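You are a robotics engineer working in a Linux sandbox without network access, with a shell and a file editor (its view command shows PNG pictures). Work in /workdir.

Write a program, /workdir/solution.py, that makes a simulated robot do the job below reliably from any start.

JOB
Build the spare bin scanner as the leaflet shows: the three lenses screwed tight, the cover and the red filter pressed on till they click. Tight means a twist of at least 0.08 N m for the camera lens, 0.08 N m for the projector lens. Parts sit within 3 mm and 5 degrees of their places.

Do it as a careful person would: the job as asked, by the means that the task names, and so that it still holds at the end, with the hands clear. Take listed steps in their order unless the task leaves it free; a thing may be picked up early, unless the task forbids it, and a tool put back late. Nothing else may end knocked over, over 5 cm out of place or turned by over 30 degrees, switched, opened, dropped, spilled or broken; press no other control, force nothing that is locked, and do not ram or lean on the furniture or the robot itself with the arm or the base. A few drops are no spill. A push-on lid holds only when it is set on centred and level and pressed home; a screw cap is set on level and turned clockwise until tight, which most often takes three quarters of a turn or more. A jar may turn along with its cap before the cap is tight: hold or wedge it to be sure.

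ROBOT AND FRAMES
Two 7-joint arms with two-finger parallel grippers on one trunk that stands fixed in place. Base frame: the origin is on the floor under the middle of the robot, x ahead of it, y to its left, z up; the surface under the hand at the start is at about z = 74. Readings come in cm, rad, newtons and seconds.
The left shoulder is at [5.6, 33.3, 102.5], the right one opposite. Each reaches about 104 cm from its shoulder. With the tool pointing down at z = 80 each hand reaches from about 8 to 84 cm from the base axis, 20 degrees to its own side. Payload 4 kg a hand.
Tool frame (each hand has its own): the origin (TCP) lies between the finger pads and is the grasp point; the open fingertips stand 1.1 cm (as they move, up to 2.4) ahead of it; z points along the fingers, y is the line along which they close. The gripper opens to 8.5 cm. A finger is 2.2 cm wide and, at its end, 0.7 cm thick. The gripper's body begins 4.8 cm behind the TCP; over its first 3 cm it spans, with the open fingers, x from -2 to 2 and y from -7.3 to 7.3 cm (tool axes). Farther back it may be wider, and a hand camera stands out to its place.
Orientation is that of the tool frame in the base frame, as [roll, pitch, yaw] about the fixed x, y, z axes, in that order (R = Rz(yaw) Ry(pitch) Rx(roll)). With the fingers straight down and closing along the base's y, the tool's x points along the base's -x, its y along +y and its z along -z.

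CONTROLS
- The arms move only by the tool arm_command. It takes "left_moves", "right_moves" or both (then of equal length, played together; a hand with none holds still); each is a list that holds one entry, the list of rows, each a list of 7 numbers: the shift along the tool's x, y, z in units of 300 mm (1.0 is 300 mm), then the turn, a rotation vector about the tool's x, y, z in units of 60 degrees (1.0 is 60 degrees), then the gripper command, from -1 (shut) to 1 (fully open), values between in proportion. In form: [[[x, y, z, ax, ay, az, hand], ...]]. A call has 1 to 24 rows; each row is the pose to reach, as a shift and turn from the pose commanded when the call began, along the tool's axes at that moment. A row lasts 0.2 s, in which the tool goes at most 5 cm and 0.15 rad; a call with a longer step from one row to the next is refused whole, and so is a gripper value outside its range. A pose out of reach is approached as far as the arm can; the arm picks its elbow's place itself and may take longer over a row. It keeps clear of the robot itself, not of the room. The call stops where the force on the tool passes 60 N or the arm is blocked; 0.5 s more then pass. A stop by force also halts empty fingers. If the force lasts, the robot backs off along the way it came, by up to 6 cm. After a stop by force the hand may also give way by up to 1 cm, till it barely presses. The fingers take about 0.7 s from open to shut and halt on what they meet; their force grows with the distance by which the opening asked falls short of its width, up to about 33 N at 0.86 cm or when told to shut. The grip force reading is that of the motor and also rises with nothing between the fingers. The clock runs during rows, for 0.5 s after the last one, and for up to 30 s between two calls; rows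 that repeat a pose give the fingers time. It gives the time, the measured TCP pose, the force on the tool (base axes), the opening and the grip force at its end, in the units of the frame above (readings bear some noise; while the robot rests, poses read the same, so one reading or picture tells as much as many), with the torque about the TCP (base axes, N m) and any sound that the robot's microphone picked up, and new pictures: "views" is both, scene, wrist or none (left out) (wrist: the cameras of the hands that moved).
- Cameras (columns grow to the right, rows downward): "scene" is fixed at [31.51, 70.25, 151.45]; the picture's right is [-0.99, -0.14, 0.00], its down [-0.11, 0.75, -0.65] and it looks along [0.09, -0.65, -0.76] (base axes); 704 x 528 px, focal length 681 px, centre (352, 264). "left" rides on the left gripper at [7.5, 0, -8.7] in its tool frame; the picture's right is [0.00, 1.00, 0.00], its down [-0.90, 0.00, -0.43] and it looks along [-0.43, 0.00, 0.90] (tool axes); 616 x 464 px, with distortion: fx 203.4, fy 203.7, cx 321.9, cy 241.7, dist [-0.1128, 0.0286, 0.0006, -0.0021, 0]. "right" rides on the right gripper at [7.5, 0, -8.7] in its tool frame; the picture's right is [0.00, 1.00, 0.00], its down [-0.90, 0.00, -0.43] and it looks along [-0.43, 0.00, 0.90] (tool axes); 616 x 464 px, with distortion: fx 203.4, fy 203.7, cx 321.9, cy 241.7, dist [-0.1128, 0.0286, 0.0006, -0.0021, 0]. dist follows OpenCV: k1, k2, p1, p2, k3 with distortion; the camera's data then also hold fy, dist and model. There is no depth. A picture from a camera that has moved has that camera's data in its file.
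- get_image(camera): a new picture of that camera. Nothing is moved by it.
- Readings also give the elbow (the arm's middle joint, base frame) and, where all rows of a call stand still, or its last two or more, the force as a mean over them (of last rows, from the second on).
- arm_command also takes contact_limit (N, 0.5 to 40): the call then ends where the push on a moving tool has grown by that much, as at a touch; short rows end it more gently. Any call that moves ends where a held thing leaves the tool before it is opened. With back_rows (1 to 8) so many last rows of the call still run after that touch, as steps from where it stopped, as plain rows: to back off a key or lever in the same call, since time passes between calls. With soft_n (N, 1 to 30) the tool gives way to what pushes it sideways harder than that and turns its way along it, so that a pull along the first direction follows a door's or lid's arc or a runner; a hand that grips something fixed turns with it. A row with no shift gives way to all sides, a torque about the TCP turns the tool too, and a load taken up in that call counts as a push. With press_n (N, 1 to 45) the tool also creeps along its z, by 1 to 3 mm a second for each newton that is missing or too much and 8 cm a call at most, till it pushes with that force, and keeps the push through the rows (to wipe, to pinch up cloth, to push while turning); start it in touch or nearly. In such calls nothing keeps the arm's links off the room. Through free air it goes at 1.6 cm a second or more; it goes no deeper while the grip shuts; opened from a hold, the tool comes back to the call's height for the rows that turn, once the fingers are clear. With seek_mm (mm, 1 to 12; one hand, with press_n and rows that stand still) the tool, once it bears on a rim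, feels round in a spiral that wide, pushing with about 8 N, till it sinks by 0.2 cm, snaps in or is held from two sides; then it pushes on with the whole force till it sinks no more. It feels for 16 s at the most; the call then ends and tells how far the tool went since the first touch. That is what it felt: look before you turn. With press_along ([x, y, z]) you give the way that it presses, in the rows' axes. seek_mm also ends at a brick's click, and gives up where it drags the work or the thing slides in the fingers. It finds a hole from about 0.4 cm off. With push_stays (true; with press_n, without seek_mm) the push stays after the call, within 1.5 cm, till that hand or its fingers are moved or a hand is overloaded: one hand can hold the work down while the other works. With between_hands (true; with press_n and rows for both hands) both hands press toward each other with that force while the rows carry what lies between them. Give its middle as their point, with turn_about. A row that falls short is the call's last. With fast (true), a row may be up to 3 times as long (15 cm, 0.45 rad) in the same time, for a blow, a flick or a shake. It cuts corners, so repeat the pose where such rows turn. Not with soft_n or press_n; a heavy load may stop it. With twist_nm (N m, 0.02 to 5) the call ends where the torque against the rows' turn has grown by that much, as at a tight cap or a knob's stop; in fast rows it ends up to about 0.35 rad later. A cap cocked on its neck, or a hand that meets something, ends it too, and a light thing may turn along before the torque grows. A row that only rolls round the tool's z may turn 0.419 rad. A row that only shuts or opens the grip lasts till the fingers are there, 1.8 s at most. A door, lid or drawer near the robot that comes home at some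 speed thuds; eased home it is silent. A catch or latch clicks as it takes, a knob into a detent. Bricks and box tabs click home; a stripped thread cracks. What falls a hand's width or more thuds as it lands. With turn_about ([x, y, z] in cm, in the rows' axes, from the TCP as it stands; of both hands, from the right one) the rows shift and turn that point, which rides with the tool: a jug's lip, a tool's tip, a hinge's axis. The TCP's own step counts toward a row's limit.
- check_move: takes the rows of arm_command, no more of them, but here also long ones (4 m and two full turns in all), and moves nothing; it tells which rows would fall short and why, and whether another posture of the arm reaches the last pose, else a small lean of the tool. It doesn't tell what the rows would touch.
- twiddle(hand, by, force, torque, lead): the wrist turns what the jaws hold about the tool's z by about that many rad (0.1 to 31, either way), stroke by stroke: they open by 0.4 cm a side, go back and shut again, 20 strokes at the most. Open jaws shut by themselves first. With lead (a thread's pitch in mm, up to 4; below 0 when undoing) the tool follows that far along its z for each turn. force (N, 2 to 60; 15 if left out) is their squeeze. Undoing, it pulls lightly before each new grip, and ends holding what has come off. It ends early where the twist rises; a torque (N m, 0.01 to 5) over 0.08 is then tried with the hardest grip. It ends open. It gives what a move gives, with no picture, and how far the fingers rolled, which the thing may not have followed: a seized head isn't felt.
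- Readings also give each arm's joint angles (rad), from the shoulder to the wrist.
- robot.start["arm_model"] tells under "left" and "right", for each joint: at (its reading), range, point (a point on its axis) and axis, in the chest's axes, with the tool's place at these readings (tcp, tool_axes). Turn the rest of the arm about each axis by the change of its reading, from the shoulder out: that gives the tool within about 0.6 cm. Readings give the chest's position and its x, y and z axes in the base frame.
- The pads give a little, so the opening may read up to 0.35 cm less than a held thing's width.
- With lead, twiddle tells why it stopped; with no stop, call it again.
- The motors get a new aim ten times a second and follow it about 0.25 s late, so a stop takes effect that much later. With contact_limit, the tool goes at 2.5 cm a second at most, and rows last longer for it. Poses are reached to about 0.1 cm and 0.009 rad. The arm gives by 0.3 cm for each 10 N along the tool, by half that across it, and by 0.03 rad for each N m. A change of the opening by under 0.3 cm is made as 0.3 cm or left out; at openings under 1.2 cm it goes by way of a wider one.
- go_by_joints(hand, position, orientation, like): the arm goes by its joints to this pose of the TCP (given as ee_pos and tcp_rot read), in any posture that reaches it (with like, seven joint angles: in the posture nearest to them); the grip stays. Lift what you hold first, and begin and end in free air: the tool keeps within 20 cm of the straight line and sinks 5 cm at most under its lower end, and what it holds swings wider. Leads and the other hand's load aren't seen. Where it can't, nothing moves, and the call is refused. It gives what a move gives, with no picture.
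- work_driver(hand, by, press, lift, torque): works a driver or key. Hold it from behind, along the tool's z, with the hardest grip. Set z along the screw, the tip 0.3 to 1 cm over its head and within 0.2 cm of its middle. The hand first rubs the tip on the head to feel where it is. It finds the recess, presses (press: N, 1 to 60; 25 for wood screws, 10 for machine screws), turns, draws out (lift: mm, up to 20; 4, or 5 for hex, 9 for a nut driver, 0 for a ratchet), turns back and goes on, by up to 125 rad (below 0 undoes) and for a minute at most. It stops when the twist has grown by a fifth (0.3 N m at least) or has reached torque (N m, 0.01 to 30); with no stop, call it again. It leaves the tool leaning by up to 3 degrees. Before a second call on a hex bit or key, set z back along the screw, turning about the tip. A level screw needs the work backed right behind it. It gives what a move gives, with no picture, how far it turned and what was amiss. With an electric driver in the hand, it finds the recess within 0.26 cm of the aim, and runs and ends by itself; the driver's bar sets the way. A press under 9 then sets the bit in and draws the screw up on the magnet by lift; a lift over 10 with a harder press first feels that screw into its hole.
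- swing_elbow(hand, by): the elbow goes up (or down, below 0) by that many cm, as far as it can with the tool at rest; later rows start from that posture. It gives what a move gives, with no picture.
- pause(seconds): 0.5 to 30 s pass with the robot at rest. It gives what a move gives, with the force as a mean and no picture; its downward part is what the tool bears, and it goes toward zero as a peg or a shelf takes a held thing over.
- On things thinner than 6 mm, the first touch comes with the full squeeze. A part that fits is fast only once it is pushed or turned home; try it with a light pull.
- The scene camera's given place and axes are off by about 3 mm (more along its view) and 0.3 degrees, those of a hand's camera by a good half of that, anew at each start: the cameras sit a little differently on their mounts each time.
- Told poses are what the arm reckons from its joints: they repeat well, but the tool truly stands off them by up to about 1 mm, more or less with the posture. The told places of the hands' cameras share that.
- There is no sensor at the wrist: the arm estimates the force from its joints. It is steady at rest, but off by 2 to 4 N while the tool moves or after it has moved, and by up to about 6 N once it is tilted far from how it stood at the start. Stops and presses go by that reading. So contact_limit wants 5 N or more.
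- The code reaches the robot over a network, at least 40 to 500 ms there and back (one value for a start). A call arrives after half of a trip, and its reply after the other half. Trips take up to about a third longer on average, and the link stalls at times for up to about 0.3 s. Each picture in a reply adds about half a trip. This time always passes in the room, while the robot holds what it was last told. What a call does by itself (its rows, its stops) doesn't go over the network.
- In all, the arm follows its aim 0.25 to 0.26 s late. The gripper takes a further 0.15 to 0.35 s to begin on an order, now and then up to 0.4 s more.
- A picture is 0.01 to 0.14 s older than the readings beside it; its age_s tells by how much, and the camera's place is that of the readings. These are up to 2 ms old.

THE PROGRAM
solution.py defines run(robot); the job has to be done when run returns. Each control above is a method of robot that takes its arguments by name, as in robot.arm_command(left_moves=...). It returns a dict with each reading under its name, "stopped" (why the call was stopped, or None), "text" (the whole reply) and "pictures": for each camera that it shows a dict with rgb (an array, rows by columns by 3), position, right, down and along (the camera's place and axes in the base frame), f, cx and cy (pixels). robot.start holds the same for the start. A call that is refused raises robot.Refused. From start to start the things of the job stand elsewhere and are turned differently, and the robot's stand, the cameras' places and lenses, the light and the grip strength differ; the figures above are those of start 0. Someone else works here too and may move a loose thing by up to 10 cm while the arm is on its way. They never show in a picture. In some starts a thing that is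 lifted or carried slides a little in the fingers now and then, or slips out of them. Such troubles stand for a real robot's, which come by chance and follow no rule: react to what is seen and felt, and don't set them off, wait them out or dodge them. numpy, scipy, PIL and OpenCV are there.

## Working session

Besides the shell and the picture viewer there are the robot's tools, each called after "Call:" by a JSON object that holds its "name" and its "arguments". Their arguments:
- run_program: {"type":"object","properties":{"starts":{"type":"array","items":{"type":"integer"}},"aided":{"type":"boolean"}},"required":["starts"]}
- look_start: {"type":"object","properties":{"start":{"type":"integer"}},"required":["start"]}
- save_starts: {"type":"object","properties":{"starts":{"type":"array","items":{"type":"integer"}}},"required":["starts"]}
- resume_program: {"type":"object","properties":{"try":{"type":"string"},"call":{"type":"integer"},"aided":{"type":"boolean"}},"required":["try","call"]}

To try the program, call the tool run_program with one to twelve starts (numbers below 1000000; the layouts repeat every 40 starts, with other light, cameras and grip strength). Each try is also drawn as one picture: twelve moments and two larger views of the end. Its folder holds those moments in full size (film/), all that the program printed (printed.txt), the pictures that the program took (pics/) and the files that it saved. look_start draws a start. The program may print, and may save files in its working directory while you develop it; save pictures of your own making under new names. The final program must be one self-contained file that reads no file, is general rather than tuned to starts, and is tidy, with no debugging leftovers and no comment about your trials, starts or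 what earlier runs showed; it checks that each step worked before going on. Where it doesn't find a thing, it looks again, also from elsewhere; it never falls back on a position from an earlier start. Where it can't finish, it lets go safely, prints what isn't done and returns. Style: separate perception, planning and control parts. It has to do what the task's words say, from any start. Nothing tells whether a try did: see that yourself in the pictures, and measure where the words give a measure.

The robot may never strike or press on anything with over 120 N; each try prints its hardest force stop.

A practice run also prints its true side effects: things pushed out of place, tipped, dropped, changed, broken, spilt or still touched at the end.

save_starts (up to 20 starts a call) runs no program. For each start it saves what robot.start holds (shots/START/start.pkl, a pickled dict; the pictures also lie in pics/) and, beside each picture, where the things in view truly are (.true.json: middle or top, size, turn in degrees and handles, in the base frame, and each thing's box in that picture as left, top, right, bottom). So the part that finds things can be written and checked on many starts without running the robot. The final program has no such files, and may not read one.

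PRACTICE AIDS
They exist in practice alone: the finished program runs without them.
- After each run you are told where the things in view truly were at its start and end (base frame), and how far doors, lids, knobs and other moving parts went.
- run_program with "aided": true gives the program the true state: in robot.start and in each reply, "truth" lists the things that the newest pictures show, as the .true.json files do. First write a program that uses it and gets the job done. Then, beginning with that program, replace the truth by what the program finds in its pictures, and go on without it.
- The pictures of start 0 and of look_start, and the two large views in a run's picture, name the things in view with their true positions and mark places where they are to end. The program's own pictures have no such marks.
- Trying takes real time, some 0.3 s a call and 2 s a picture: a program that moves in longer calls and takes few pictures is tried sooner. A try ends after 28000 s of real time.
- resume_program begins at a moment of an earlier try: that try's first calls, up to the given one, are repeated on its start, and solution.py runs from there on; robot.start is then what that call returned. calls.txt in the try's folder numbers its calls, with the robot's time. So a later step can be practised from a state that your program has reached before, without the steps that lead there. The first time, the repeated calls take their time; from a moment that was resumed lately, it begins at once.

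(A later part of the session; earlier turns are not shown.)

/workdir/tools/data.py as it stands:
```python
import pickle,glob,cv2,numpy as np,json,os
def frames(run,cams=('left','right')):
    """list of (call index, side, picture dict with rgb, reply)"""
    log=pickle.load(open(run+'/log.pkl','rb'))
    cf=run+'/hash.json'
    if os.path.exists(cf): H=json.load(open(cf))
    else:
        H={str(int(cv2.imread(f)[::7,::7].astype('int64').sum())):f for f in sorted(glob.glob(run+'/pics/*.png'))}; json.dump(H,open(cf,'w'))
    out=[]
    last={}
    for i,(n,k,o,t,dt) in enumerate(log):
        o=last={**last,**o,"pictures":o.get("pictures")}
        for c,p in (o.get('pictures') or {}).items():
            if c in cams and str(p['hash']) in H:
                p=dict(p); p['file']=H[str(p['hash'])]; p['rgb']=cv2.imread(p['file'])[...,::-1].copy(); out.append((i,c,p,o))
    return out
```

View /workdir/tmp/a.png

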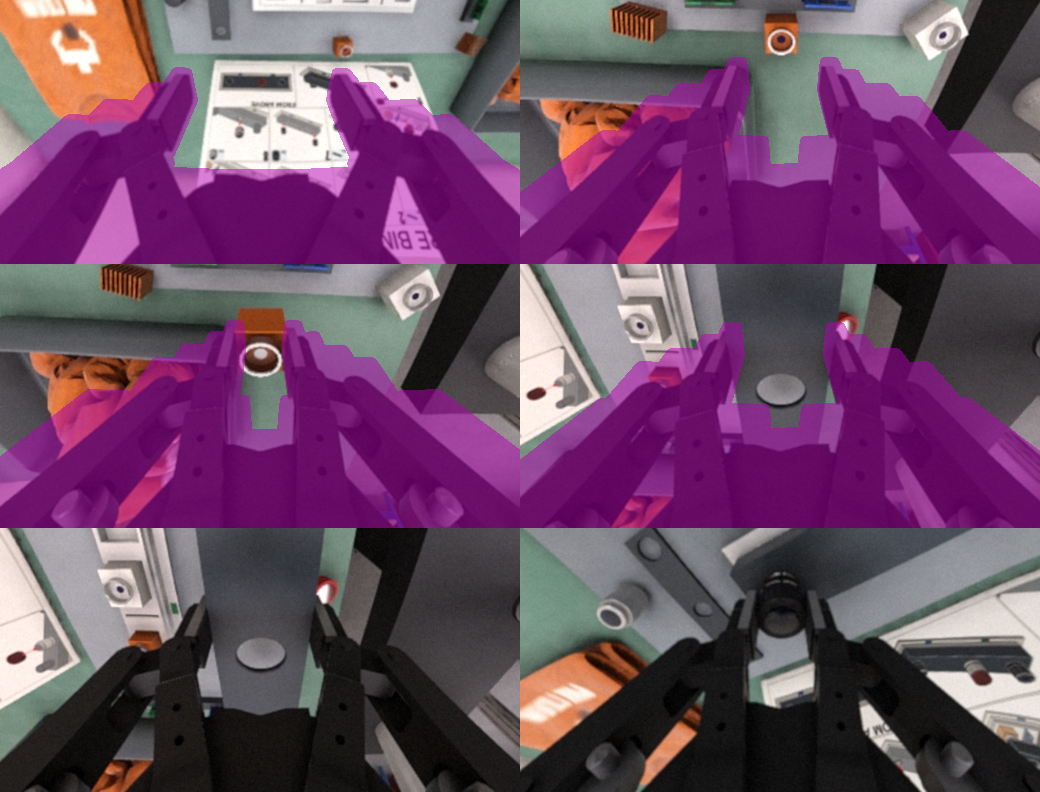

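```bash
cd /workdir; ls -la . src tools runs; nproc; free -m
```

```text
.:
total 52
drwxr-xr-x  9 agent agent  4096 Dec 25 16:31 .
drwxr-xr-x 22 root  root   4096 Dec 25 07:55 ..
drwxr-xr-x  2 agent agent  4096 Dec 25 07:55 pics
drwxr-xr-x 17 agent agent  4096 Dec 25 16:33 runs
drwxr-xr-x 42 agent agent  4096 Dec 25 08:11 shots
-rw-r--r--  1 agent agent 10934 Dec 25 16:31 solution.py
drwxr-xr-x  2 agent agent  4096 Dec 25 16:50 src
drwxr-xr-x  3 agent agent  4096 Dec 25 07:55 start0
drwxr-xr-x  2 agent agent  4096 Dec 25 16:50 tmp
drwxr-xr-x  2 agent agent  4096 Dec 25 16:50 tools

runs:
total 68
drwxr-xr-x 17 agent agent 4096 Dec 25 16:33 .
drwxr-xr-x  9 agent agent 4096 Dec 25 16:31 ..
drwxr-xr-x  3 agent agent 4096 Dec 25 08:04 002_start1
drwxr-xr-x  4 agent agent 4096 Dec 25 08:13 004_start0
drwxr-xr-x  4 agent agent 4096 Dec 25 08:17 005_start0
drwxr-xr-x  4 agent agent 4096 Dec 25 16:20 006_start38
drwxr-xr-x  4 agent agent 4096 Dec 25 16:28 007_start12
drwxr-xr-x  4 agent agent 4096 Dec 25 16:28 007_start23
drwxr-xr-x  4 agent agent 4096 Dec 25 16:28 007_start26
drwxr-xr-x  4 agent agent 4096 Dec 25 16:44 008_start0
drwxr-xr-x  4 agent agent 4096 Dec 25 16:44 008_start1
drwxr-xr-x  4 agent agent 4096 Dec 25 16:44 008_start10
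drwxr-xr-x  4 agent agent 4096 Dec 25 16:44 008_start11
drwxr-xr-x  4 agent agent 4096 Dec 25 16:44 008_start14
drwxr-xr-x  4 agent agent 4096 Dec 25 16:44 008_start28
drwxr-xr-x  4 agent agent 4096 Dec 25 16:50 008_start30
drwxr-xr-x  4 agent agent 4096 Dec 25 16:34 008_start38

src:
total 36
drwxr-xr-x 2 agent agent  4096 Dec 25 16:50 .
drwxr-xr-x 9 agent agent  4096 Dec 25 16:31 ..
-rw-r--r-- 1 agent agent  3225 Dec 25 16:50 10_geometry.py
-rw-r--r-- 1 agent agent 10173 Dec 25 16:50 20_shapes.py
-rw-r--r-- 1 agent agent 11269 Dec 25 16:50 30_views.py

tools:
total 68
drwxr-xr-x 2 agent agent 4096 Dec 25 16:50 .
drwxr-xr-x 9 agent agent 4096 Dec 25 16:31 ..
-rw-r--r-- 1 agent agent 2582 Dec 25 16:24 base.py
-rw-r--r-- 1 agent agent 1309 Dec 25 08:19 cam.py
-rw-r--r-- 1 agent agent  789 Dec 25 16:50 data.py
-rw-r--r-- 1 agent agent  548 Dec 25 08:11 dump.py
-rw-r--r-- 1 agent agent 1025 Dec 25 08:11 dump2.py
-rw-r--r-- 1 agent agent  512 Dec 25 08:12 e1.py
-rw-r--r-- 1 agent agent  716 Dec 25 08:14 e2.py
-rw-r--r-- 1 agent agent 2711 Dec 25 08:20 e3.py
-rw-r--r-- 1 agent agent 1164 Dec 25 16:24 e4.py
-rw-r--r-- 1 agent agent 6753 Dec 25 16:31 e5.py
-rw-r--r-- 1 agent agent 1544 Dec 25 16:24 guard.py
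-rw-r--r-- 1 agent agent 2016 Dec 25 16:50 lib.py
-rw-r--r-- 1 agent agent   55 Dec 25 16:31 modes.py
-rw-r--r-- 1 agent agent  750 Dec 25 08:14 mont.py
2
               total        used        free      shared  buff/cache   available
Mem:            3984         278        3694          13         229        3705
Swap:              0           0           0
```

```bash
cd /workdir; cat src/10_geometry.py src/20_shapes.py
```

```text
"""Builds the spare bin scanner as its leaflet shows.

Parts of this file: geometry, shapes, perception, planning, control, the job.
Lengths are in cm, angles in rad; a pose is a 4 x 4 matrix in the base frame.
"""
import copy
import itertools
from dataclasses import dataclass, field
from functools import cached_property

import cv2
import numpy as np
from scipy.spatial.transform import Rotation

cv2.setNumThreads(1)

# ======================================================================
# Geometry
# ======================================================================

UP = np.array([0.0, 0.0, 1.0])
DEG = np.pi / 180


def pose(at=(0, 0, 0), turn=(0, 0, 0)):
    """Pose from a place and a rotation vector; both may be stacks."""
    at, turn = np.broadcast_arrays(np.asarray(at, float), np.asarray(turn, float))
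    out = np.zeros(at.shape[:-1] + (4, 4))
    out[..., :3, :3] = Rotation.from_rotvec(turn.reshape(-1, 3).copy()).as_matrix().reshape(at.shape + (3,))
    out[..., :3, 3] = at
    out[..., 3, 3] = 1
    return out


def flat_pose(x, y, z, yaw):
    return pose((x, y, z), (0, 0, yaw))


def inverse(T):
    return np.linalg.inv(T)


def apply(T, points):
    return np.asarray(points, float) @ np.swapaxes(T[..., :3, :3], -1, -2) + (
        T[..., None, :3, 3] if T.ndim > 2 else T[:3, 3])


def shifted(T, by):
    out = T.copy()
    out[..., :3, 3] += by
    return out


def turned(T, turn, about=None):
    """T turned by a rotation vector (base axes) about a point, by default its own origin."""
    about = T[..., :3, 3] if about is None else np.asarray(about, float)
    return pose(about, turn) @ pose(-about) @ T


def rotation_vector(R):
    return Rotation.from_matrix(R).as_rotvec()


def turn_between(A, B):
    """Rotation vector (base axes) that takes the axes of A to those of B."""
    return rotation_vector(B[..., :3, :3] @ np.swapaxes(A[..., :3, :3], -1, -2))


def yaw_of(T):
    return np.arctan2(T[..., 1, 0], T[..., 0, 0])


def tilt_of(T):
    return np.arccos(np.clip(T[..., 2, 2], -1, 1))


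def length(v):
    return np.sqrt(np.sum(np.square(v), axis=-1))


def unit(v):
    return v / (length(v)[..., None] + 1e-9)


def distance(A, B):
    return length(A[..., :3, 3] - B[..., :3, 3])


def wrap(angle, period=2 * np.pi):
    return (angle + period / 2) % period - period / 2


def ramp(x, zero, one):
    return np.clip((x - zero) / (one - zero), 0, 1)


def turn_onto(a, b):
    """Shortest rotation vector that takes the direction a to b."""
    axis = np.cross(a, b)
    if length(axis) < 1e-6:
        axis = np.cross(a, (0.3, 0.5, 0.8))
    return unit(axis) * np.arccos(np.clip(a @ b, -1, 1))


def levelled(T):
    return turned(T, turn_onto(T[:3, 2], UP))


def lattice(lo, hi, step):
    """Points that fill a box, its faces included."""
    ticks = [np.linspace(a, b, int(np.ceil((b - a) / step - 1e-6)) + 1) for a, b in zip(lo, hi)]
    return np.stack(np.meshgrid(*ticks, indexing='ij'), -1).reshape(-1, len(ticks))


def box_clearance(points, lo, hi):
    """Distance of points from a box; below zero inside it."""
    out = np.maximum(np.asarray(lo) - points, points - np.asarray(hi))
    return length(np.maximum(out, 0)) + np.minimum(out.max(-1), 0)


# ======================================================================
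# Shapes: what the things look like, each in its own frame (z up from its foot)
# ======================================================================

class Shape:
    """Solids (boxes, upright drums) with the edges and coloured patches that a camera sees."""

    def __init__(self, name, step, symmetry=1, colour=None):
        self.name, self.step, self.colour = name, step, colour
        self.symmetry = symmetry                # like places round its z; 0 for a round thing
        self.boxes, self.drums = [], []
        self.edges = np.zeros((0, 8))           # point, direction, length, weight
        self.flanks = np.zeros((0, 3))          # radius, height, length: outlines of the drums
        self.patches = np.zeros((0, 4))         # point, +1 if it has the thing's colour or -1

    def line(self, a, b, weight=1.0):
        a, b = np.array(a, float), np.array(b, float)
        n = max(1, round(length(b - a) / self.step))
        rows = [[*(a + (b - a) * (i + 0.5) / n), *unit(b - a), length(b - a) / n, weight] for i in range(n)]
        self.edges = np.vstack([self.edges, rows])
        return self

    def rectangle(self, x, y, half_x, half_y, z, weight=1.0):
        corners = [(x + i * half_x, y + j * half_y, z) for i, j in ((-1, -1), (1, -1), (1, 1), (-1, 1))]
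        for a, b in zip(corners, corners[1:] + corners[:1]):
            self.line(a, b, weight)
        return self

    def circle(self, radius, z, x=0.0, weight=1.0):
        n = 4 * max(3, round(np.pi * radius / self.step / 2))
        rows = [[x + radius * np.cos(a), radius * np.sin(a), z, -np.sin(a), np.cos(a), 0, 2 * np.pi * radius / n, weight]
                for a in 2 * np.pi * (np.arange(n) + 0.5) / n]
        self.edges = np.vstack([self.edges, rows])
        return self

    def solid(self, lo, hi):
        self.boxes.append((np.array(lo, float), np.array(hi, float)))
        return self

    def block(self, half_x, half_y, z0, z1, foot=1.0):
        self.solid((-half_x, -half_y, z0), (half_x, half_y, z1)).rectangle(0, 0, half_x, half_y, z1)
        if foot:
            self.rectangle(0, 0, half_x, half_y, z0, foot)
            for x, y in itertools.product((-half_x, half_x), (-half_y, half_y)):
                self.line((x, y, z0), (x, y, z1))
        return self

    def drum(self, radius, z0, z1, foot=1.0):
        self.drums.append((radius, z0, z1))
        n = max(1, round((z1 - z0) / self.step * 1.5))
        self.flanks = np.vstack([self.flanks, [[radius, z0 + (z1 - z0) * (i + 0.5) / n, (z1 - z0) / n] for i in range(n)]])
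        return self.circle(radius, z1).circle(radius, z0, weight=foot)

    def paint(self, points, sign=1):
        points = np.array(list(points), float)
        self.patches = np.vstack([self.patches, np.c_[points, np.full(len(points), sign)]])
        return self

    def hulls(self):
        """The corners of each solid."""
        round_ = [[(r * np.cos(a), r * np.sin(a), z) for a in np.arange(16) * np.pi / 8 for z in (z0, z1)]
                  for r, z0, z1 in self.drums]
        return [np.array(list(itertools.product(*zip(lo, hi)))) for lo, hi in self.boxes] + [np.array(h) for h in round_]

    @cached_property
    def corners(self):
        return np.vstack(self.hulls())

    @cached_property
    def size(self):
        return np.ptp(self.corners, axis=0)

    @cached_property
    def middle(self):
        return self.corners.min(0) + self.size / 2

    def clearance(self, points):
        """Distance of points (own frame) from the solids."""
        each = [box_clearance(points, lo, hi) for lo, hi in self.boxes]
        if self.drums:
            section = np.stack([length(points[..., :2]), points[..., 2]], -1)
            each += [box_clearance(section, (-r, z0), (r, z1)) for r, z0, z1 in self.drums]
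        return np.min(each, axis=0)

    def hides(self, points, eye, skin=0.04):
        """Which points (own frame) the solids hide from an eye."""
        ray = eye - points
        ray = np.where(np.abs(ray) < 1e-6, 1e-6, ray)
        hidden = np.zeros(ray.shape[:-1], bool)
        for lo, hi in self.boxes:
            a, b = (lo + skin - points) / ray, (hi - skin - points) / ray
            near, far = np.minimum(a, b), np.maximum(a, b)
            enter = np.maximum(np.maximum(near[..., 0], near[..., 1]), near[..., 2])
            leave = np.minimum(np.minimum(far[..., 0], far[..., 1]), far[..., 2])
            hidden |= leave > np.maximum(enter, 0)
        x, y, z = points[..., 0], points[..., 1], points[..., 2]
        run = ray[..., 0] ** 2 + ray[..., 1] ** 2
        closest = -(x * ray[..., 0] + y * ray[..., 1]) / run
        for radius, z0, z1 in self.drums:
            reach = np.sqrt(np.maximum(closest ** 2 - (x * x + y * y - (radius - skin) ** 2) / run, 0))
            a, b = (z0 + skin - z) / ray[..., 2], (z1 - skin - z) / ray[..., 2]
            enter = np.maximum(closest - reach, np.minimum(a, b))
            hidden |= np.minimum(closest + reach, np.maximum(a, b)) > np.maximum(enter, 0)
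        return hidden

    def outline(self, eyes):
        """Edge points, directions, lengths and weights as seen from each of a stack of eyes."""
        rows = np.broadcast_to(self.edges, (len(eyes),) + self.edges.shape)
        if self.drums:
            radius, z, size = np.tile(self.flanks, (2, 1)).T
            side = np.repeat((1, -1), len(self.flanks))
            away = length(eyes[:, :2])[:, None]
            angle = np.arctan2(eyes[:, 1], eyes[:, 0])[:, None] + side * np.arccos(np.minimum(radius / (away + 1e-6), 1))
            flanks = np.broadcast_arrays(radius * np.cos(angle), radius * np.sin(angle), z, 0, 0, 1, size, away > radius)
            rows = np.concatenate([rows, np.stack(flanks, -1)], axis=1)
        rows = rows.astype(np.float32)
        return rows[..., :3], rows[..., 3:6], rows[..., 6], rows[..., 7] * ~self.hides(rows[..., :3], eyes[:, None])


def face_points(half_x, half_y, z0, z1, inset=0.4):
    """A few points on each face of a block."""
    xs, ys, zs = (-half_x + inset, half_x - inset), (-half_y + inset, half_y - inset), (z0 + inset, z1 - inset)
    return [p for axes in (((-half_x, half_x), ys, zs), (xs, (-half_y, half_y), zs), (xs, ys, (z0, z1)))
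            for p in itertools.product(*axes)]


def ring_points(radius, *heights):
    return [(radius * np.cos(a), radius * np.sin(a), z) for a in np.arange(10) * np.pi / 5 for z in heights]


def module_shape(name, half_x, half_y, ring, symmetry, colour):
    shape = Shape(name, 0.7, symmetry, colour).block(half_x, half_y, 0, 3.0).drum(ring, 3.0, 3.7, foot=0.5)
    return shape.circle(ring - 0.24, 3.7).paint(face_points(half_x, half_y, 0, 3.0, 0.35))


def heat_sink_shape():
    shape = Shape('heat sink', 0.8, 2, 'orange').block(1.2, 2.0, 0, 2.8)
    for y in (np.arange(8) - 3.5) * 0.475:
        for side in (-0.135, 0.135):
            shape.line((-1.2, y + side, 2.8), (1.2, y + side, 2.8), 0.25)
            for x in (-1.2, 1.2):
                shape.line((x, y + side, 1.0), (x, y + side, 2.8), 0.25)
    return shape.paint([p for p in face_points(1.2, 2.0, 0, 2.8) if p[2] < 1 or abs(p[1]) == 2.0])


def card_shape(colour):
    shape = Shape(colour + ' card', 0.5, 2, colour).block(0.09, 2.0, 0, 3.0)
    return shape.paint(itertools.product((-0.09, 0.09), (-1.7, -0.6, 0.6, 1.7), (0.4, 2.75)))


def chassis_shape():
    shape = Shape('chassis', 0.8).block(15.0, 4.0, 0, 0.6, foot=0)
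    shape.solid((-13.8, -2.8, 0), (13.8, 2.8, 1.6)).solid((-13.5, -2.5, 0), (13.5, 2.5, 2.2))
    for x, half_x, half_y in ((-11, 1.55, 1.55), (11, 1.55, 1.55), (-2.5, 2.3, 1.9), (2.9, 1.3, 2.1)):
        shape.rectangle(x, 0, half_x, half_y, 2.2)
    for x in (-7.2, 6.7):
        shape.rectangle(x, 0, 0.2, 2.1, 2.2).rectangle(x, -3.4, 0.8, 0.4, 0.62)
    return shape


def cover_shape():
    shape = Shape('cover', 0.7).block(13.8, 2.8, 0, 3.0, foot=0.3)
    return shape.circle(1.3, 3.0, -11).circle(1.3, 3.0, 11).circle(1.45, 3.0, -2.5)


CAMERA_MODULE = module_shape('camera module', 1.45, 1.45, 1.2, 4, 'orange').paint(ring_points(1.08, 3.7), -1)
PROJECTOR_MODULE = module_shape('projector module', 2.2, 1.8, 1.32, 2, 'pale')
HEAT_SINK = heat_sink_shape()
GREEN_CARD, BLUE_CARD = card_shape('green'), card_shape('blue')
CAMERA_LENS = (Shape('camera lens', 0.6, 0, 'black').drum(0.8, 0, 0.45, foot=0.6).drum(1.47, 0.45, 3.3)
               .circle(1.05, 3.3, weight=0.7).circle(1.49, 1.2, weight=0.7).circle(1.49, 1.4, weight=0.7)
               .paint(ring_points(1.47, 2.0, 2.9) + ring_points(1.25, 3.3)).paint(ring_points(0.8, 0.15), -1))
PROJECTOR_LENS = (Shape('projector lens', 0.6, 0, 'silver').drum(0.9, 0, 0.45, foot=0.6).drum(1.68, 0.45, 3.3)
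                  .drum(1.4, 3.3, 3.9, foot=0.5).circle(0.98, 3.9)
                  .paint(ring_points(1.68, 1.0, 2.8) + ring_points(1.2, 3.9)))
FILTER = (Shape('filter', 0.6, 0, 'red').drum(1.73, 0, 1.3).circle(1.34, 1.3)
          .paint(ring_points(1.73, 0.6) + ring_points(1.55, 0, 1.3)))
CHASSIS, COVER = chassis_shape(), cover_shape()


# The gripper, in its tool frame.

FULL_OPENING = 8.5


def fingertip(opening):
    """How far the fingertips stand ahead of the TCP."""
    swing = 0.656 - (FULL_OPENING - opening) / 11.42
    return 1.1 + 5.3 * (np.sqrt(1 - swing ** 2) - 0.755)


def finger_boxes(opening):
    half, tip = opening / 2, fingertip(opening)
    one = [((-1.1, half, tip - 3.8), (1.1, half + 0.75, tip)),
           ((-1.35, half + 0.7, tip - 3.8), (1.35, half + 1.45, tip - 1.7)),
           ((-1.95, half + 0.2, tip - 5.8), (1.95, half + 2.2, tip - 3.7)),
           ((-1.95, half + 1.0, tip - 6.5), (1.95, half + 3.1, tip - 4.6)),
           ((-1.95, 0.6, -9.0), (1.95, max(half + 3.1, 6.2), tip - 6.4))]
    return one + [((lo[0], -hi[1], lo[2]), (hi[0], -lo[1], hi[2])) for lo, hi in one]


HAND_BOXES = [((-3.2, -4.3, -14.0), (3.2, 4.3, -6.2)),          # body
              ((-4.7, -4.7, -34.0), (4.7, 4.7, -12.5)),         # wrist
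              ((3.0, -2.5, -13.5), (10.5, 2.5, -7.6)),          # camera
              ((4.0, -5.0, -22.0), (9.0, 5.0, -13.5))]          # housing behind it
```

```bash
cd /workdir; cat src/30_views.py; cat tools/lib.py tools/guard.py
```

```text
# ======================================================================
# Perception: pictures
# ======================================================================

def sample(image, uv):
    """Bilinear values of an image at pixel places; zero outside it."""
    flat = uv.reshape(-1, 2).astype(np.float32)
    padded = np.concatenate([flat, np.zeros((-len(flat) % 512, 2), np.float32)]).reshape(-1, 512, 2)
    values = cv2.remap(image, padded, None, cv2.INTER_LINEAR).reshape((-1,) + image.shape[2:])
    return values[:len(flat)].reshape(uv.shape[:-1] + image.shape[2:])


class View:
    """A hand camera's picture, with the place of the camera and of the tool that carries it."""

    def __init__(self, picture, tool, opening, mount):
        self.rgb, self.tool, self.opening = picture['rgb'], tool, opening
        self.focal = np.array([picture['f'], picture.get('fy', picture['f'])], np.float32)
        self.centre = np.array([picture['cx'], picture['cy']], np.float32)
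        self.lens = [float(k) for k in picture.get('dist', np.zeros(5))]
        self.told = pose(picture['position'])
        self.told[:3, :3] = Rotation.from_matrix(np.array([picture[k] for k in ('right', 'down', 'along')]).T).as_matrix()
        self.mount = mount                      # correction of the told camera pose, shared by a hand's views
        self.white = np.array([130.0, 130.0, 136.0], np.float32)
        self.clear = self._clear_of_fingers()

    @property
    def camera(self):
        return self.told @ self.mount

    @property
    def eye(self):
        return self.camera[:3, 3]

    def pixels(self, local):
        """Pixel places of points given in the camera's axes; far outside for what it cannot see."""
        depth = np.maximum(local[..., 2], 1e-3)
        x, y = np.clip(local[..., 0] / depth, -3, 3), np.clip(local[..., 1] / depth, -3, 3)
        k1, k2, p1, p2, k3 = self.lens
        r = x * x + y * y
        radial = np.where(r < 5, 1 + r * (k1 + r * (k2 + r * k3)), 9)
        bent = np.stack([x * radial + 2 * p1 * x * y + p2 * (r + 2 * x * x),
                         y * radial + 2 * p2 * x * y + p1 * (r + 2 * y * y)], -1)
        return bent * self.focal + self.centre

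    def project(self, points):
        return self.pixels(apply(inverse(self.camera), points).astype(np.float32))

    def sees(self, points):
        return sample(self.clear, self.project(np.asarray(points, float))) > 200

    def blank(self, mask, hulls, margin):
        """Clears the outlines of convex solids (base frame) in a mask."""
        for corners in hulls:
            pairs = np.array(list(itertools.combinations(range(len(corners)), 2)) if len(corners) == 8 else [(0, 0)])
            between = [corners[pairs[:, 0]] * s + corners[pairs[:, 1]] * (1 - s) for s in (0.25, 0.5, 0.75)]
            outline = cv2.convexHull(np.round(self.project(np.vstack([corners] + between))).astype(np.int32))
            cv2.fillConvexPoly(mask, outline, 0)
            cv2.polylines(mask, [outline], True, 0, 2 * margin + 1)
        return mask

    def _clear_of_fingers(self):
        mask = np.zeros(self.rgb.shape[:2], np.uint8)
        mask[4:-4, 4:-4] = 255
        boxes = finger_boxes(self.opening) + [((-3.2, -4.3, -8.0), (3.2, 4.3, -6.2))]
        return self.blank(mask, [apply(self.tool, list(itertools.product(*zip(*box)))) for box in boxes], 2)

    def without(self, things):
        """A copy of this view that ignores where the given (shape, pose) things stand."""
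        other = copy.copy(self)
        other.clear = self.blank(self.clear.copy(), [apply(T, h) for shape, T in things for h in shape.hulls()], 2)
        return other

    def slopes(self):
        """Colour gradient tensor (xx, xy, yy), in units of the picture's grain."""
        if id(self.rgb) not in SLOPES:
            smooth = cv2.GaussianBlur(np.sqrt(self.rgb.astype(np.float32) + 20), (0, 0), 0.6)
            gx, gy = cv2.Scharr(smooth, -1, 1, 0), cv2.Scharr(smooth, -1, 0, 1)
            ones = np.ones((1, 3), np.float32)
            tensor = cv2.merge([cv2.transform(a * b, ones) for a, b in ((gx, gx), (gx, gy), (gy, gy))])
            grain = np.median(tensor[::4, ::4, 0] + tensor[::4, ::4, 2])
            SLOPES[id(self.rgb)] = (self.rgb, tensor / np.float32(grain + 4.0))
            if len(SLOPES) > 6:
                del SLOPES[next(iter(SLOPES))]
        return SLOPES[id(self.rgb)][1]

    def colours(self, uv):
        """Colours at pixel places, with the kit board's grey as (1, 1, 1)."""
        return (sample(cv2.blur(self.rgb, (2, 2)), uv + 0.5) + np.float32(4)) / (self.white + 4)


SLOPES = {}


def likeness(colours, name):
    """How much colours (relative to the board's grey) look like the named one, from 0 to 1."""
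    r, g, b = colours[..., 0], colours[..., 1], colours[..., 2]
    light = (r + g + b) / 3
    warm, greenish = (r - b) / (r + b + 0.1), (g - (r + b) / 2) / (light + 0.05)
    yellowish = (g - b) / np.maximum(r - b, 0.05)
    plain = ramp(np.abs(warm), 0.26, 0.17) * ramp(np.abs(greenish), 0.15, 0.08)
    return {
        'table': lambda: ramp(greenish, 0.08, 0.16),
        'orange': lambda: ramp(warm, 0.15, 0.3) * ramp(yellowish, 0.08, 0.2) * ramp(r / g, 1.05, 1.2),
        'red': lambda: ramp(warm, 0.12, 0.25) * ramp(yellowish, 0.24, 0.14),
        'green': lambda: ramp(greenish, 0.38, 0.52),
        'blue': lambda: ramp(warm, -0.15, -0.3),
        'black': lambda: ramp(light, 0.62, 0.42) * ramp(np.abs(warm), 0.3, 0.2) * ramp(greenish, 0.22, 0.12),
        'white': lambda: ramp(light, 1.1, 1.3) * plain,
        'pale': lambda: (0.6 * ramp(light, 0.45, 0.7) + 0.4 * ramp(light, 1.05, 1.25)) * plain,
        'silver': lambda: ramp(light, 0.35, 0.55) * plain,
        'grey': lambda: ramp(light, 0.55, 0.7) * ramp(light, 1.35, 1.2) * plain,
    }[name]()


# ======================================================================
# Perception: fitting a shape to the edges in pictures
# ======================================================================

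def edge_strength(view, uv, normal):
    """How strongly the picture changes across a line through uv with this normal (0 to 1), and the raw slope."""
    xx, xy, yy = np.moveaxis(sample(view.slopes(), uv), -1, 0)
    nx, ny = normal[..., 0], normal[..., 1]
    across = xx * nx * nx + 2 * xy * nx * ny + yy * ny * ny
    slope = np.sqrt(np.maximum(across - 3 * (xx + yy - across), 0))
    return slope / (slope + 2.5), slope


class Traces:
    """The edge points of a shape at a stack of poses, as one view shows them."""

    def __init__(self, shape, poses, view):
        to_camera = (inverse(view.camera) @ poses).astype(np.float32)
        points, along, size, weight = shape.outline(inverse(to_camera)[:, :3, 3])
        local = apply(to_camera, points).astype(np.float32)
        along = along @ np.swapaxes(to_camera[:, :3, :3], 1, 2)
        across = np.cross(unit(local), along)
        facing = length(across)
        across /= facing[..., None] + 1e-6
        self.view, self.local, self.uv = view, local, view.pixels(local)
        tangent = unit(view.pixels(local + 0.05 * along) - self.uv)
        self.normal = np.stack([-tangent[..., 1], tangent[..., 0]], -1)
        self.gain = np.sum((view.pixels(local + 0.05 * across) - self.uv) * self.normal, -1) / 0.05
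        self.pull = across * self.gain[..., None]           # pixels along the normal for each cm, camera axes
        self.weight = weight * facing * size * (sample(view.clear, self.uv) > 200)

    def match(self, reach):
        """Pixel offsets to the likeliest edge within reach (pixels), and the trust in each."""
        offsets, trust = np.zeros((2,) + self.weight.shape, np.float32)
        live = self.weight > 0
        if not live.any():
            return offsets, trust
        step = max(0.7, reach / 5)
        ticks = np.arange(-np.ceil(reach / step) - 1, np.ceil(reach / step) + 2, dtype=np.float32) * step
        normal = self.normal[live][:, None]
        strength, slope = edge_strength(self.view, self.uv[live][:, None] + ticks[:, None] * normal, normal)
        peaks = (slope[:, 1:-1] >= slope[:, :-2]) & (slope[:, 1:-1] > slope[:, 2:])
        merit = peaks * strength[:, 1:-1] ** 2 * np.exp(-0.5 * (ticks[1:-1] / (0.7 * reach)) ** 2)
        rows, best = np.arange(len(merit)), merit.argmax(1)
        before, top, after = slope[rows, best], slope[rows, best + 1], slope[rows, best + 2]
        offsets[live] = ticks[best + 1] + step * np.clip(0.5 * (after - before) / (2 * top - before - after + 1e-6), -1, 1)
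        trust[live] = merit[rows, best]
        return offsets, trust * self.weight / (1 + (offsets / (0.5 * reach)) ** 2)

    def support(self):
        return edge_strength(self.view, self.uv, self.normal)[0]


ANYHOW = (3.0, 3.0, 3.0, 1.0, 1.0, 1.0)             # leeway of a fit: cm along, rad about x, y, z
STANDING = (3.0, 3.0, 0.001, 1e-4, 1e-4, 1.0)


def refine(shape, poses, views, reaches, leeway=ANYHOW, axes=np.eye(3)):
    """Moves a stack of poses so that the shape's edges fall on the pictures' edges.

    The leeway, along and about the given axes, tells how far the poses are expected to be off.
    """
    spread = np.kron(np.eye(2), axes)
    stiffness = spread @ np.diag(0.1 / np.square(leeway)) @ spread.T
    moved = np.zeros((len(poses), 6))
    for reach in reaches:
        middle = apply(poses, [shape.middle])[:, 0]
        normal = np.tile(stiffness + np.diag([0.5] * 3 + [2.0] * 3), (len(poses), 1, 1))
        pull = -moved @ stiffness
        for view in views:
            traces = Traces(shape, poses, view)
            offsets, trust = traces.match(reach)
            lever = traces.local - apply(inverse(view.camera), middle)[:, None].astype(np.float32)
            to_base = view.camera[:3, :3].T.astype(np.float32)
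            rows = np.concatenate([traces.pull @ to_base, np.cross(lever, traces.pull) @ to_base], -1)
            weighted = np.swapaxes(rows * trust[..., None], 1, 2)
            normal += weighted @ rows
            pull += (weighted @ offsets[..., None])[..., 0]
        step = np.linalg.solve(normal, pull[..., None])[..., 0]
        poses = shifted(turned(poses, step[:, 3:], middle), step[:, :3])
        moved += step
    return poses


def judge(shape, poses, views):
    """For a stack of poses: a score to rank them by, and the share of the shape that the pictures bear out."""
    score, found, sought = np.zeros((3, len(poses)))
    for view in views:
        traces = Traces(shape, poses, view)
        backed, drawn = np.sum(traces.weight * traces.support(), 1), traces.weight.sum(1)
        score += backed - 0.42 * drawn
        found += backed
        sought += drawn
        if shape.colour:
            points, sign = shape.patches[:, :3], shape.patches[:, 3]
            uv = view.project(apply(poses, points))
            eyes = apply(inverse(poses), [view.eye])
            seen = ~shape.hides(points, eyes) & (sample(view.clear, uv) > 200)
            wrong = np.sum(seen * (0.5 - sign * (likeness(view.colours(uv), shape.colour) - 0.5)), 1)
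            misfit = wrong / np.maximum(seen.sum(1), 3)
            score -= 0.4 * misfit * drawn
            found -= 0.5 * misfit * backed
    return score / max(len(views), 1), found / np.maximum(sought, 5.0)


import glob,sys,pickle,time,os
os.environ['OPENBLAS_NUM_THREADS']='1'
sys.path.insert(0,'/workdir/tools')
exec(compile(''.join(open(f).read() for f in sorted(glob.glob('/workdir/src/*.py'))),'/workdir/tmp/all.py','exec'))
open('/workdir/tmp/all.py','w').write(''.join(open(f).read() for f in sorted(glob.glob('/workdir/src/*.py'))))
from data import frames
np.set_printoptions(precision=3,suppress=True,linewidth=160)
def toolpose(o,s):
    T=pose(o[s+'_ee_pos']); T[:3,:3]=Rotation.from_euler('xyz',o[s+'_tcp_rot']).as_matrix(); return T
def loadviews(run):
    M={'left':np.eye(4),'right':np.eye(4)}; out=[]
    for i,s,p,o in frames(run):
        v=View(p,toolpose(o,s),o[s+'_finger_gap'],M[s]); v.side=s; v.i=i; v.o=o; v.file=p['file']; out.append(v)
    return out,M
def truth(views,first=True):
    T={}
    for v in views:
        for t in v.o.get('truth',[]):
            if 'yaw' in t: T.setdefault(t['name'],{}).setdefault(tuple(t['centre']),t)
    return {k:list(v.values()) for k,v in T.items()}
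def tpose(t): return flat_pose(*t['centre'][:2],t['foot_top_z'][0],t['yaw']*DEG)
def draw(view,things,sc=3,box=None,half=None,mask=False):
    im=view.rgb[...,::-1].copy()
    if mask: im[view.clear==0]=im[view.clear==0]//2+np.uint8([90,0,90])
    if half:
        c=view.project(apply(things[0][1],things[0][0].middle)).astype(int); c=np.clip(c,half,np.array([616,464])-half); box=(c[0]-half,c[1]-half,c[0]+half,c[1]+half)
    box=box or (0,0,616,464)
    im=cv2.resize(im[box[1]:box[3],box[0]:box[2]],None,fx=sc,fy=sc,interpolation=cv2.INTER_CUBIC)
    for sh,T in things:
        t=Traces(sh,T[None],view)
        for uv,w,s in zip(t.uv[0],t.weight[0],t.support()[0]):
            if w>0: cv2.circle(im,tuple(int(x) for x in np.round((uv-box[:2]+0.5)*sc-0.5)),1,(0,255,0) if s>0.42 else (255,0,255),-1)
    return im
def sheet(ims,cols,f='tmp/a.png'):
    ims=list(ims)
    while len(ims)%cols: ims.append(ims[0]*0)
    cv2.imwrite(f,np.vstack([np.hstack(ims[r:r+cols]) for r in range(0,len(ims),cols)]))

# ---- development harness ----
import time as _time, pickle as _pickle, signal as _signal, traceback as _tb
class _Stop(BaseException): pass
class _Guard:
    def __init__(s,robot,max_calls,max_wall):
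        s._r=robot; s.start=robot.start; s.Refused=robot.Refused; s.log=[]; s.t0=_time.time(); s.mc=max_calls; s.mw=max_wall; s.wall=0
        s.log.append(('start',{},s._strip(robot.start),0,0))
    def _strip(s,o):
        o=dict(o)
        if o.get('pictures'):
            o['pictures']={c:{**{k:v for k,v in p.items() if k!='rgb'},'hash':int(p['rgb'][::7,::7].astype('int64').sum())} for c,p in o['pictures'].items()}
        return o
    def __getattr__(s,name):
        f=getattr(s._r,name)
        def call(**k):
            t=_time.time()
            if len(s.log)>s.mc or t-s.t0>s.mw: raise _Stop()
            o=f(**k); s.wall+=_time.time()-t
            s.log.append((name,k,s._strip(o),t-s.t0,_time.time()-t)); return o
        return call
_inner=run
def run(robot):
    g=_Guard(robot,MAX_CALLS,MAX_WALL)
    def alarm(*a): raise _Stop()
    try: _signal.signal(_signal.SIGALRM,alarm); _signal.alarm(int(MAX_WALL+60))
    except Exception: pass
    try: _inner(g)
    except _Stop: print('WATCHDOG'); _tb.print_exc(limit=-6)
    except Exception: print('CRASH'); print(_tb.format_exc())
    finally:
        try: _signal.alarm(0)
        except Exception: pass
        _pickle.dump(g.log,open('log.pkl','wb'))
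        print('wall %.0f s, in calls %.0f s, calls %d, began %.0f'%(_time.time()-g.t0,g.wall,len(g.log),g.t0%10000))
```

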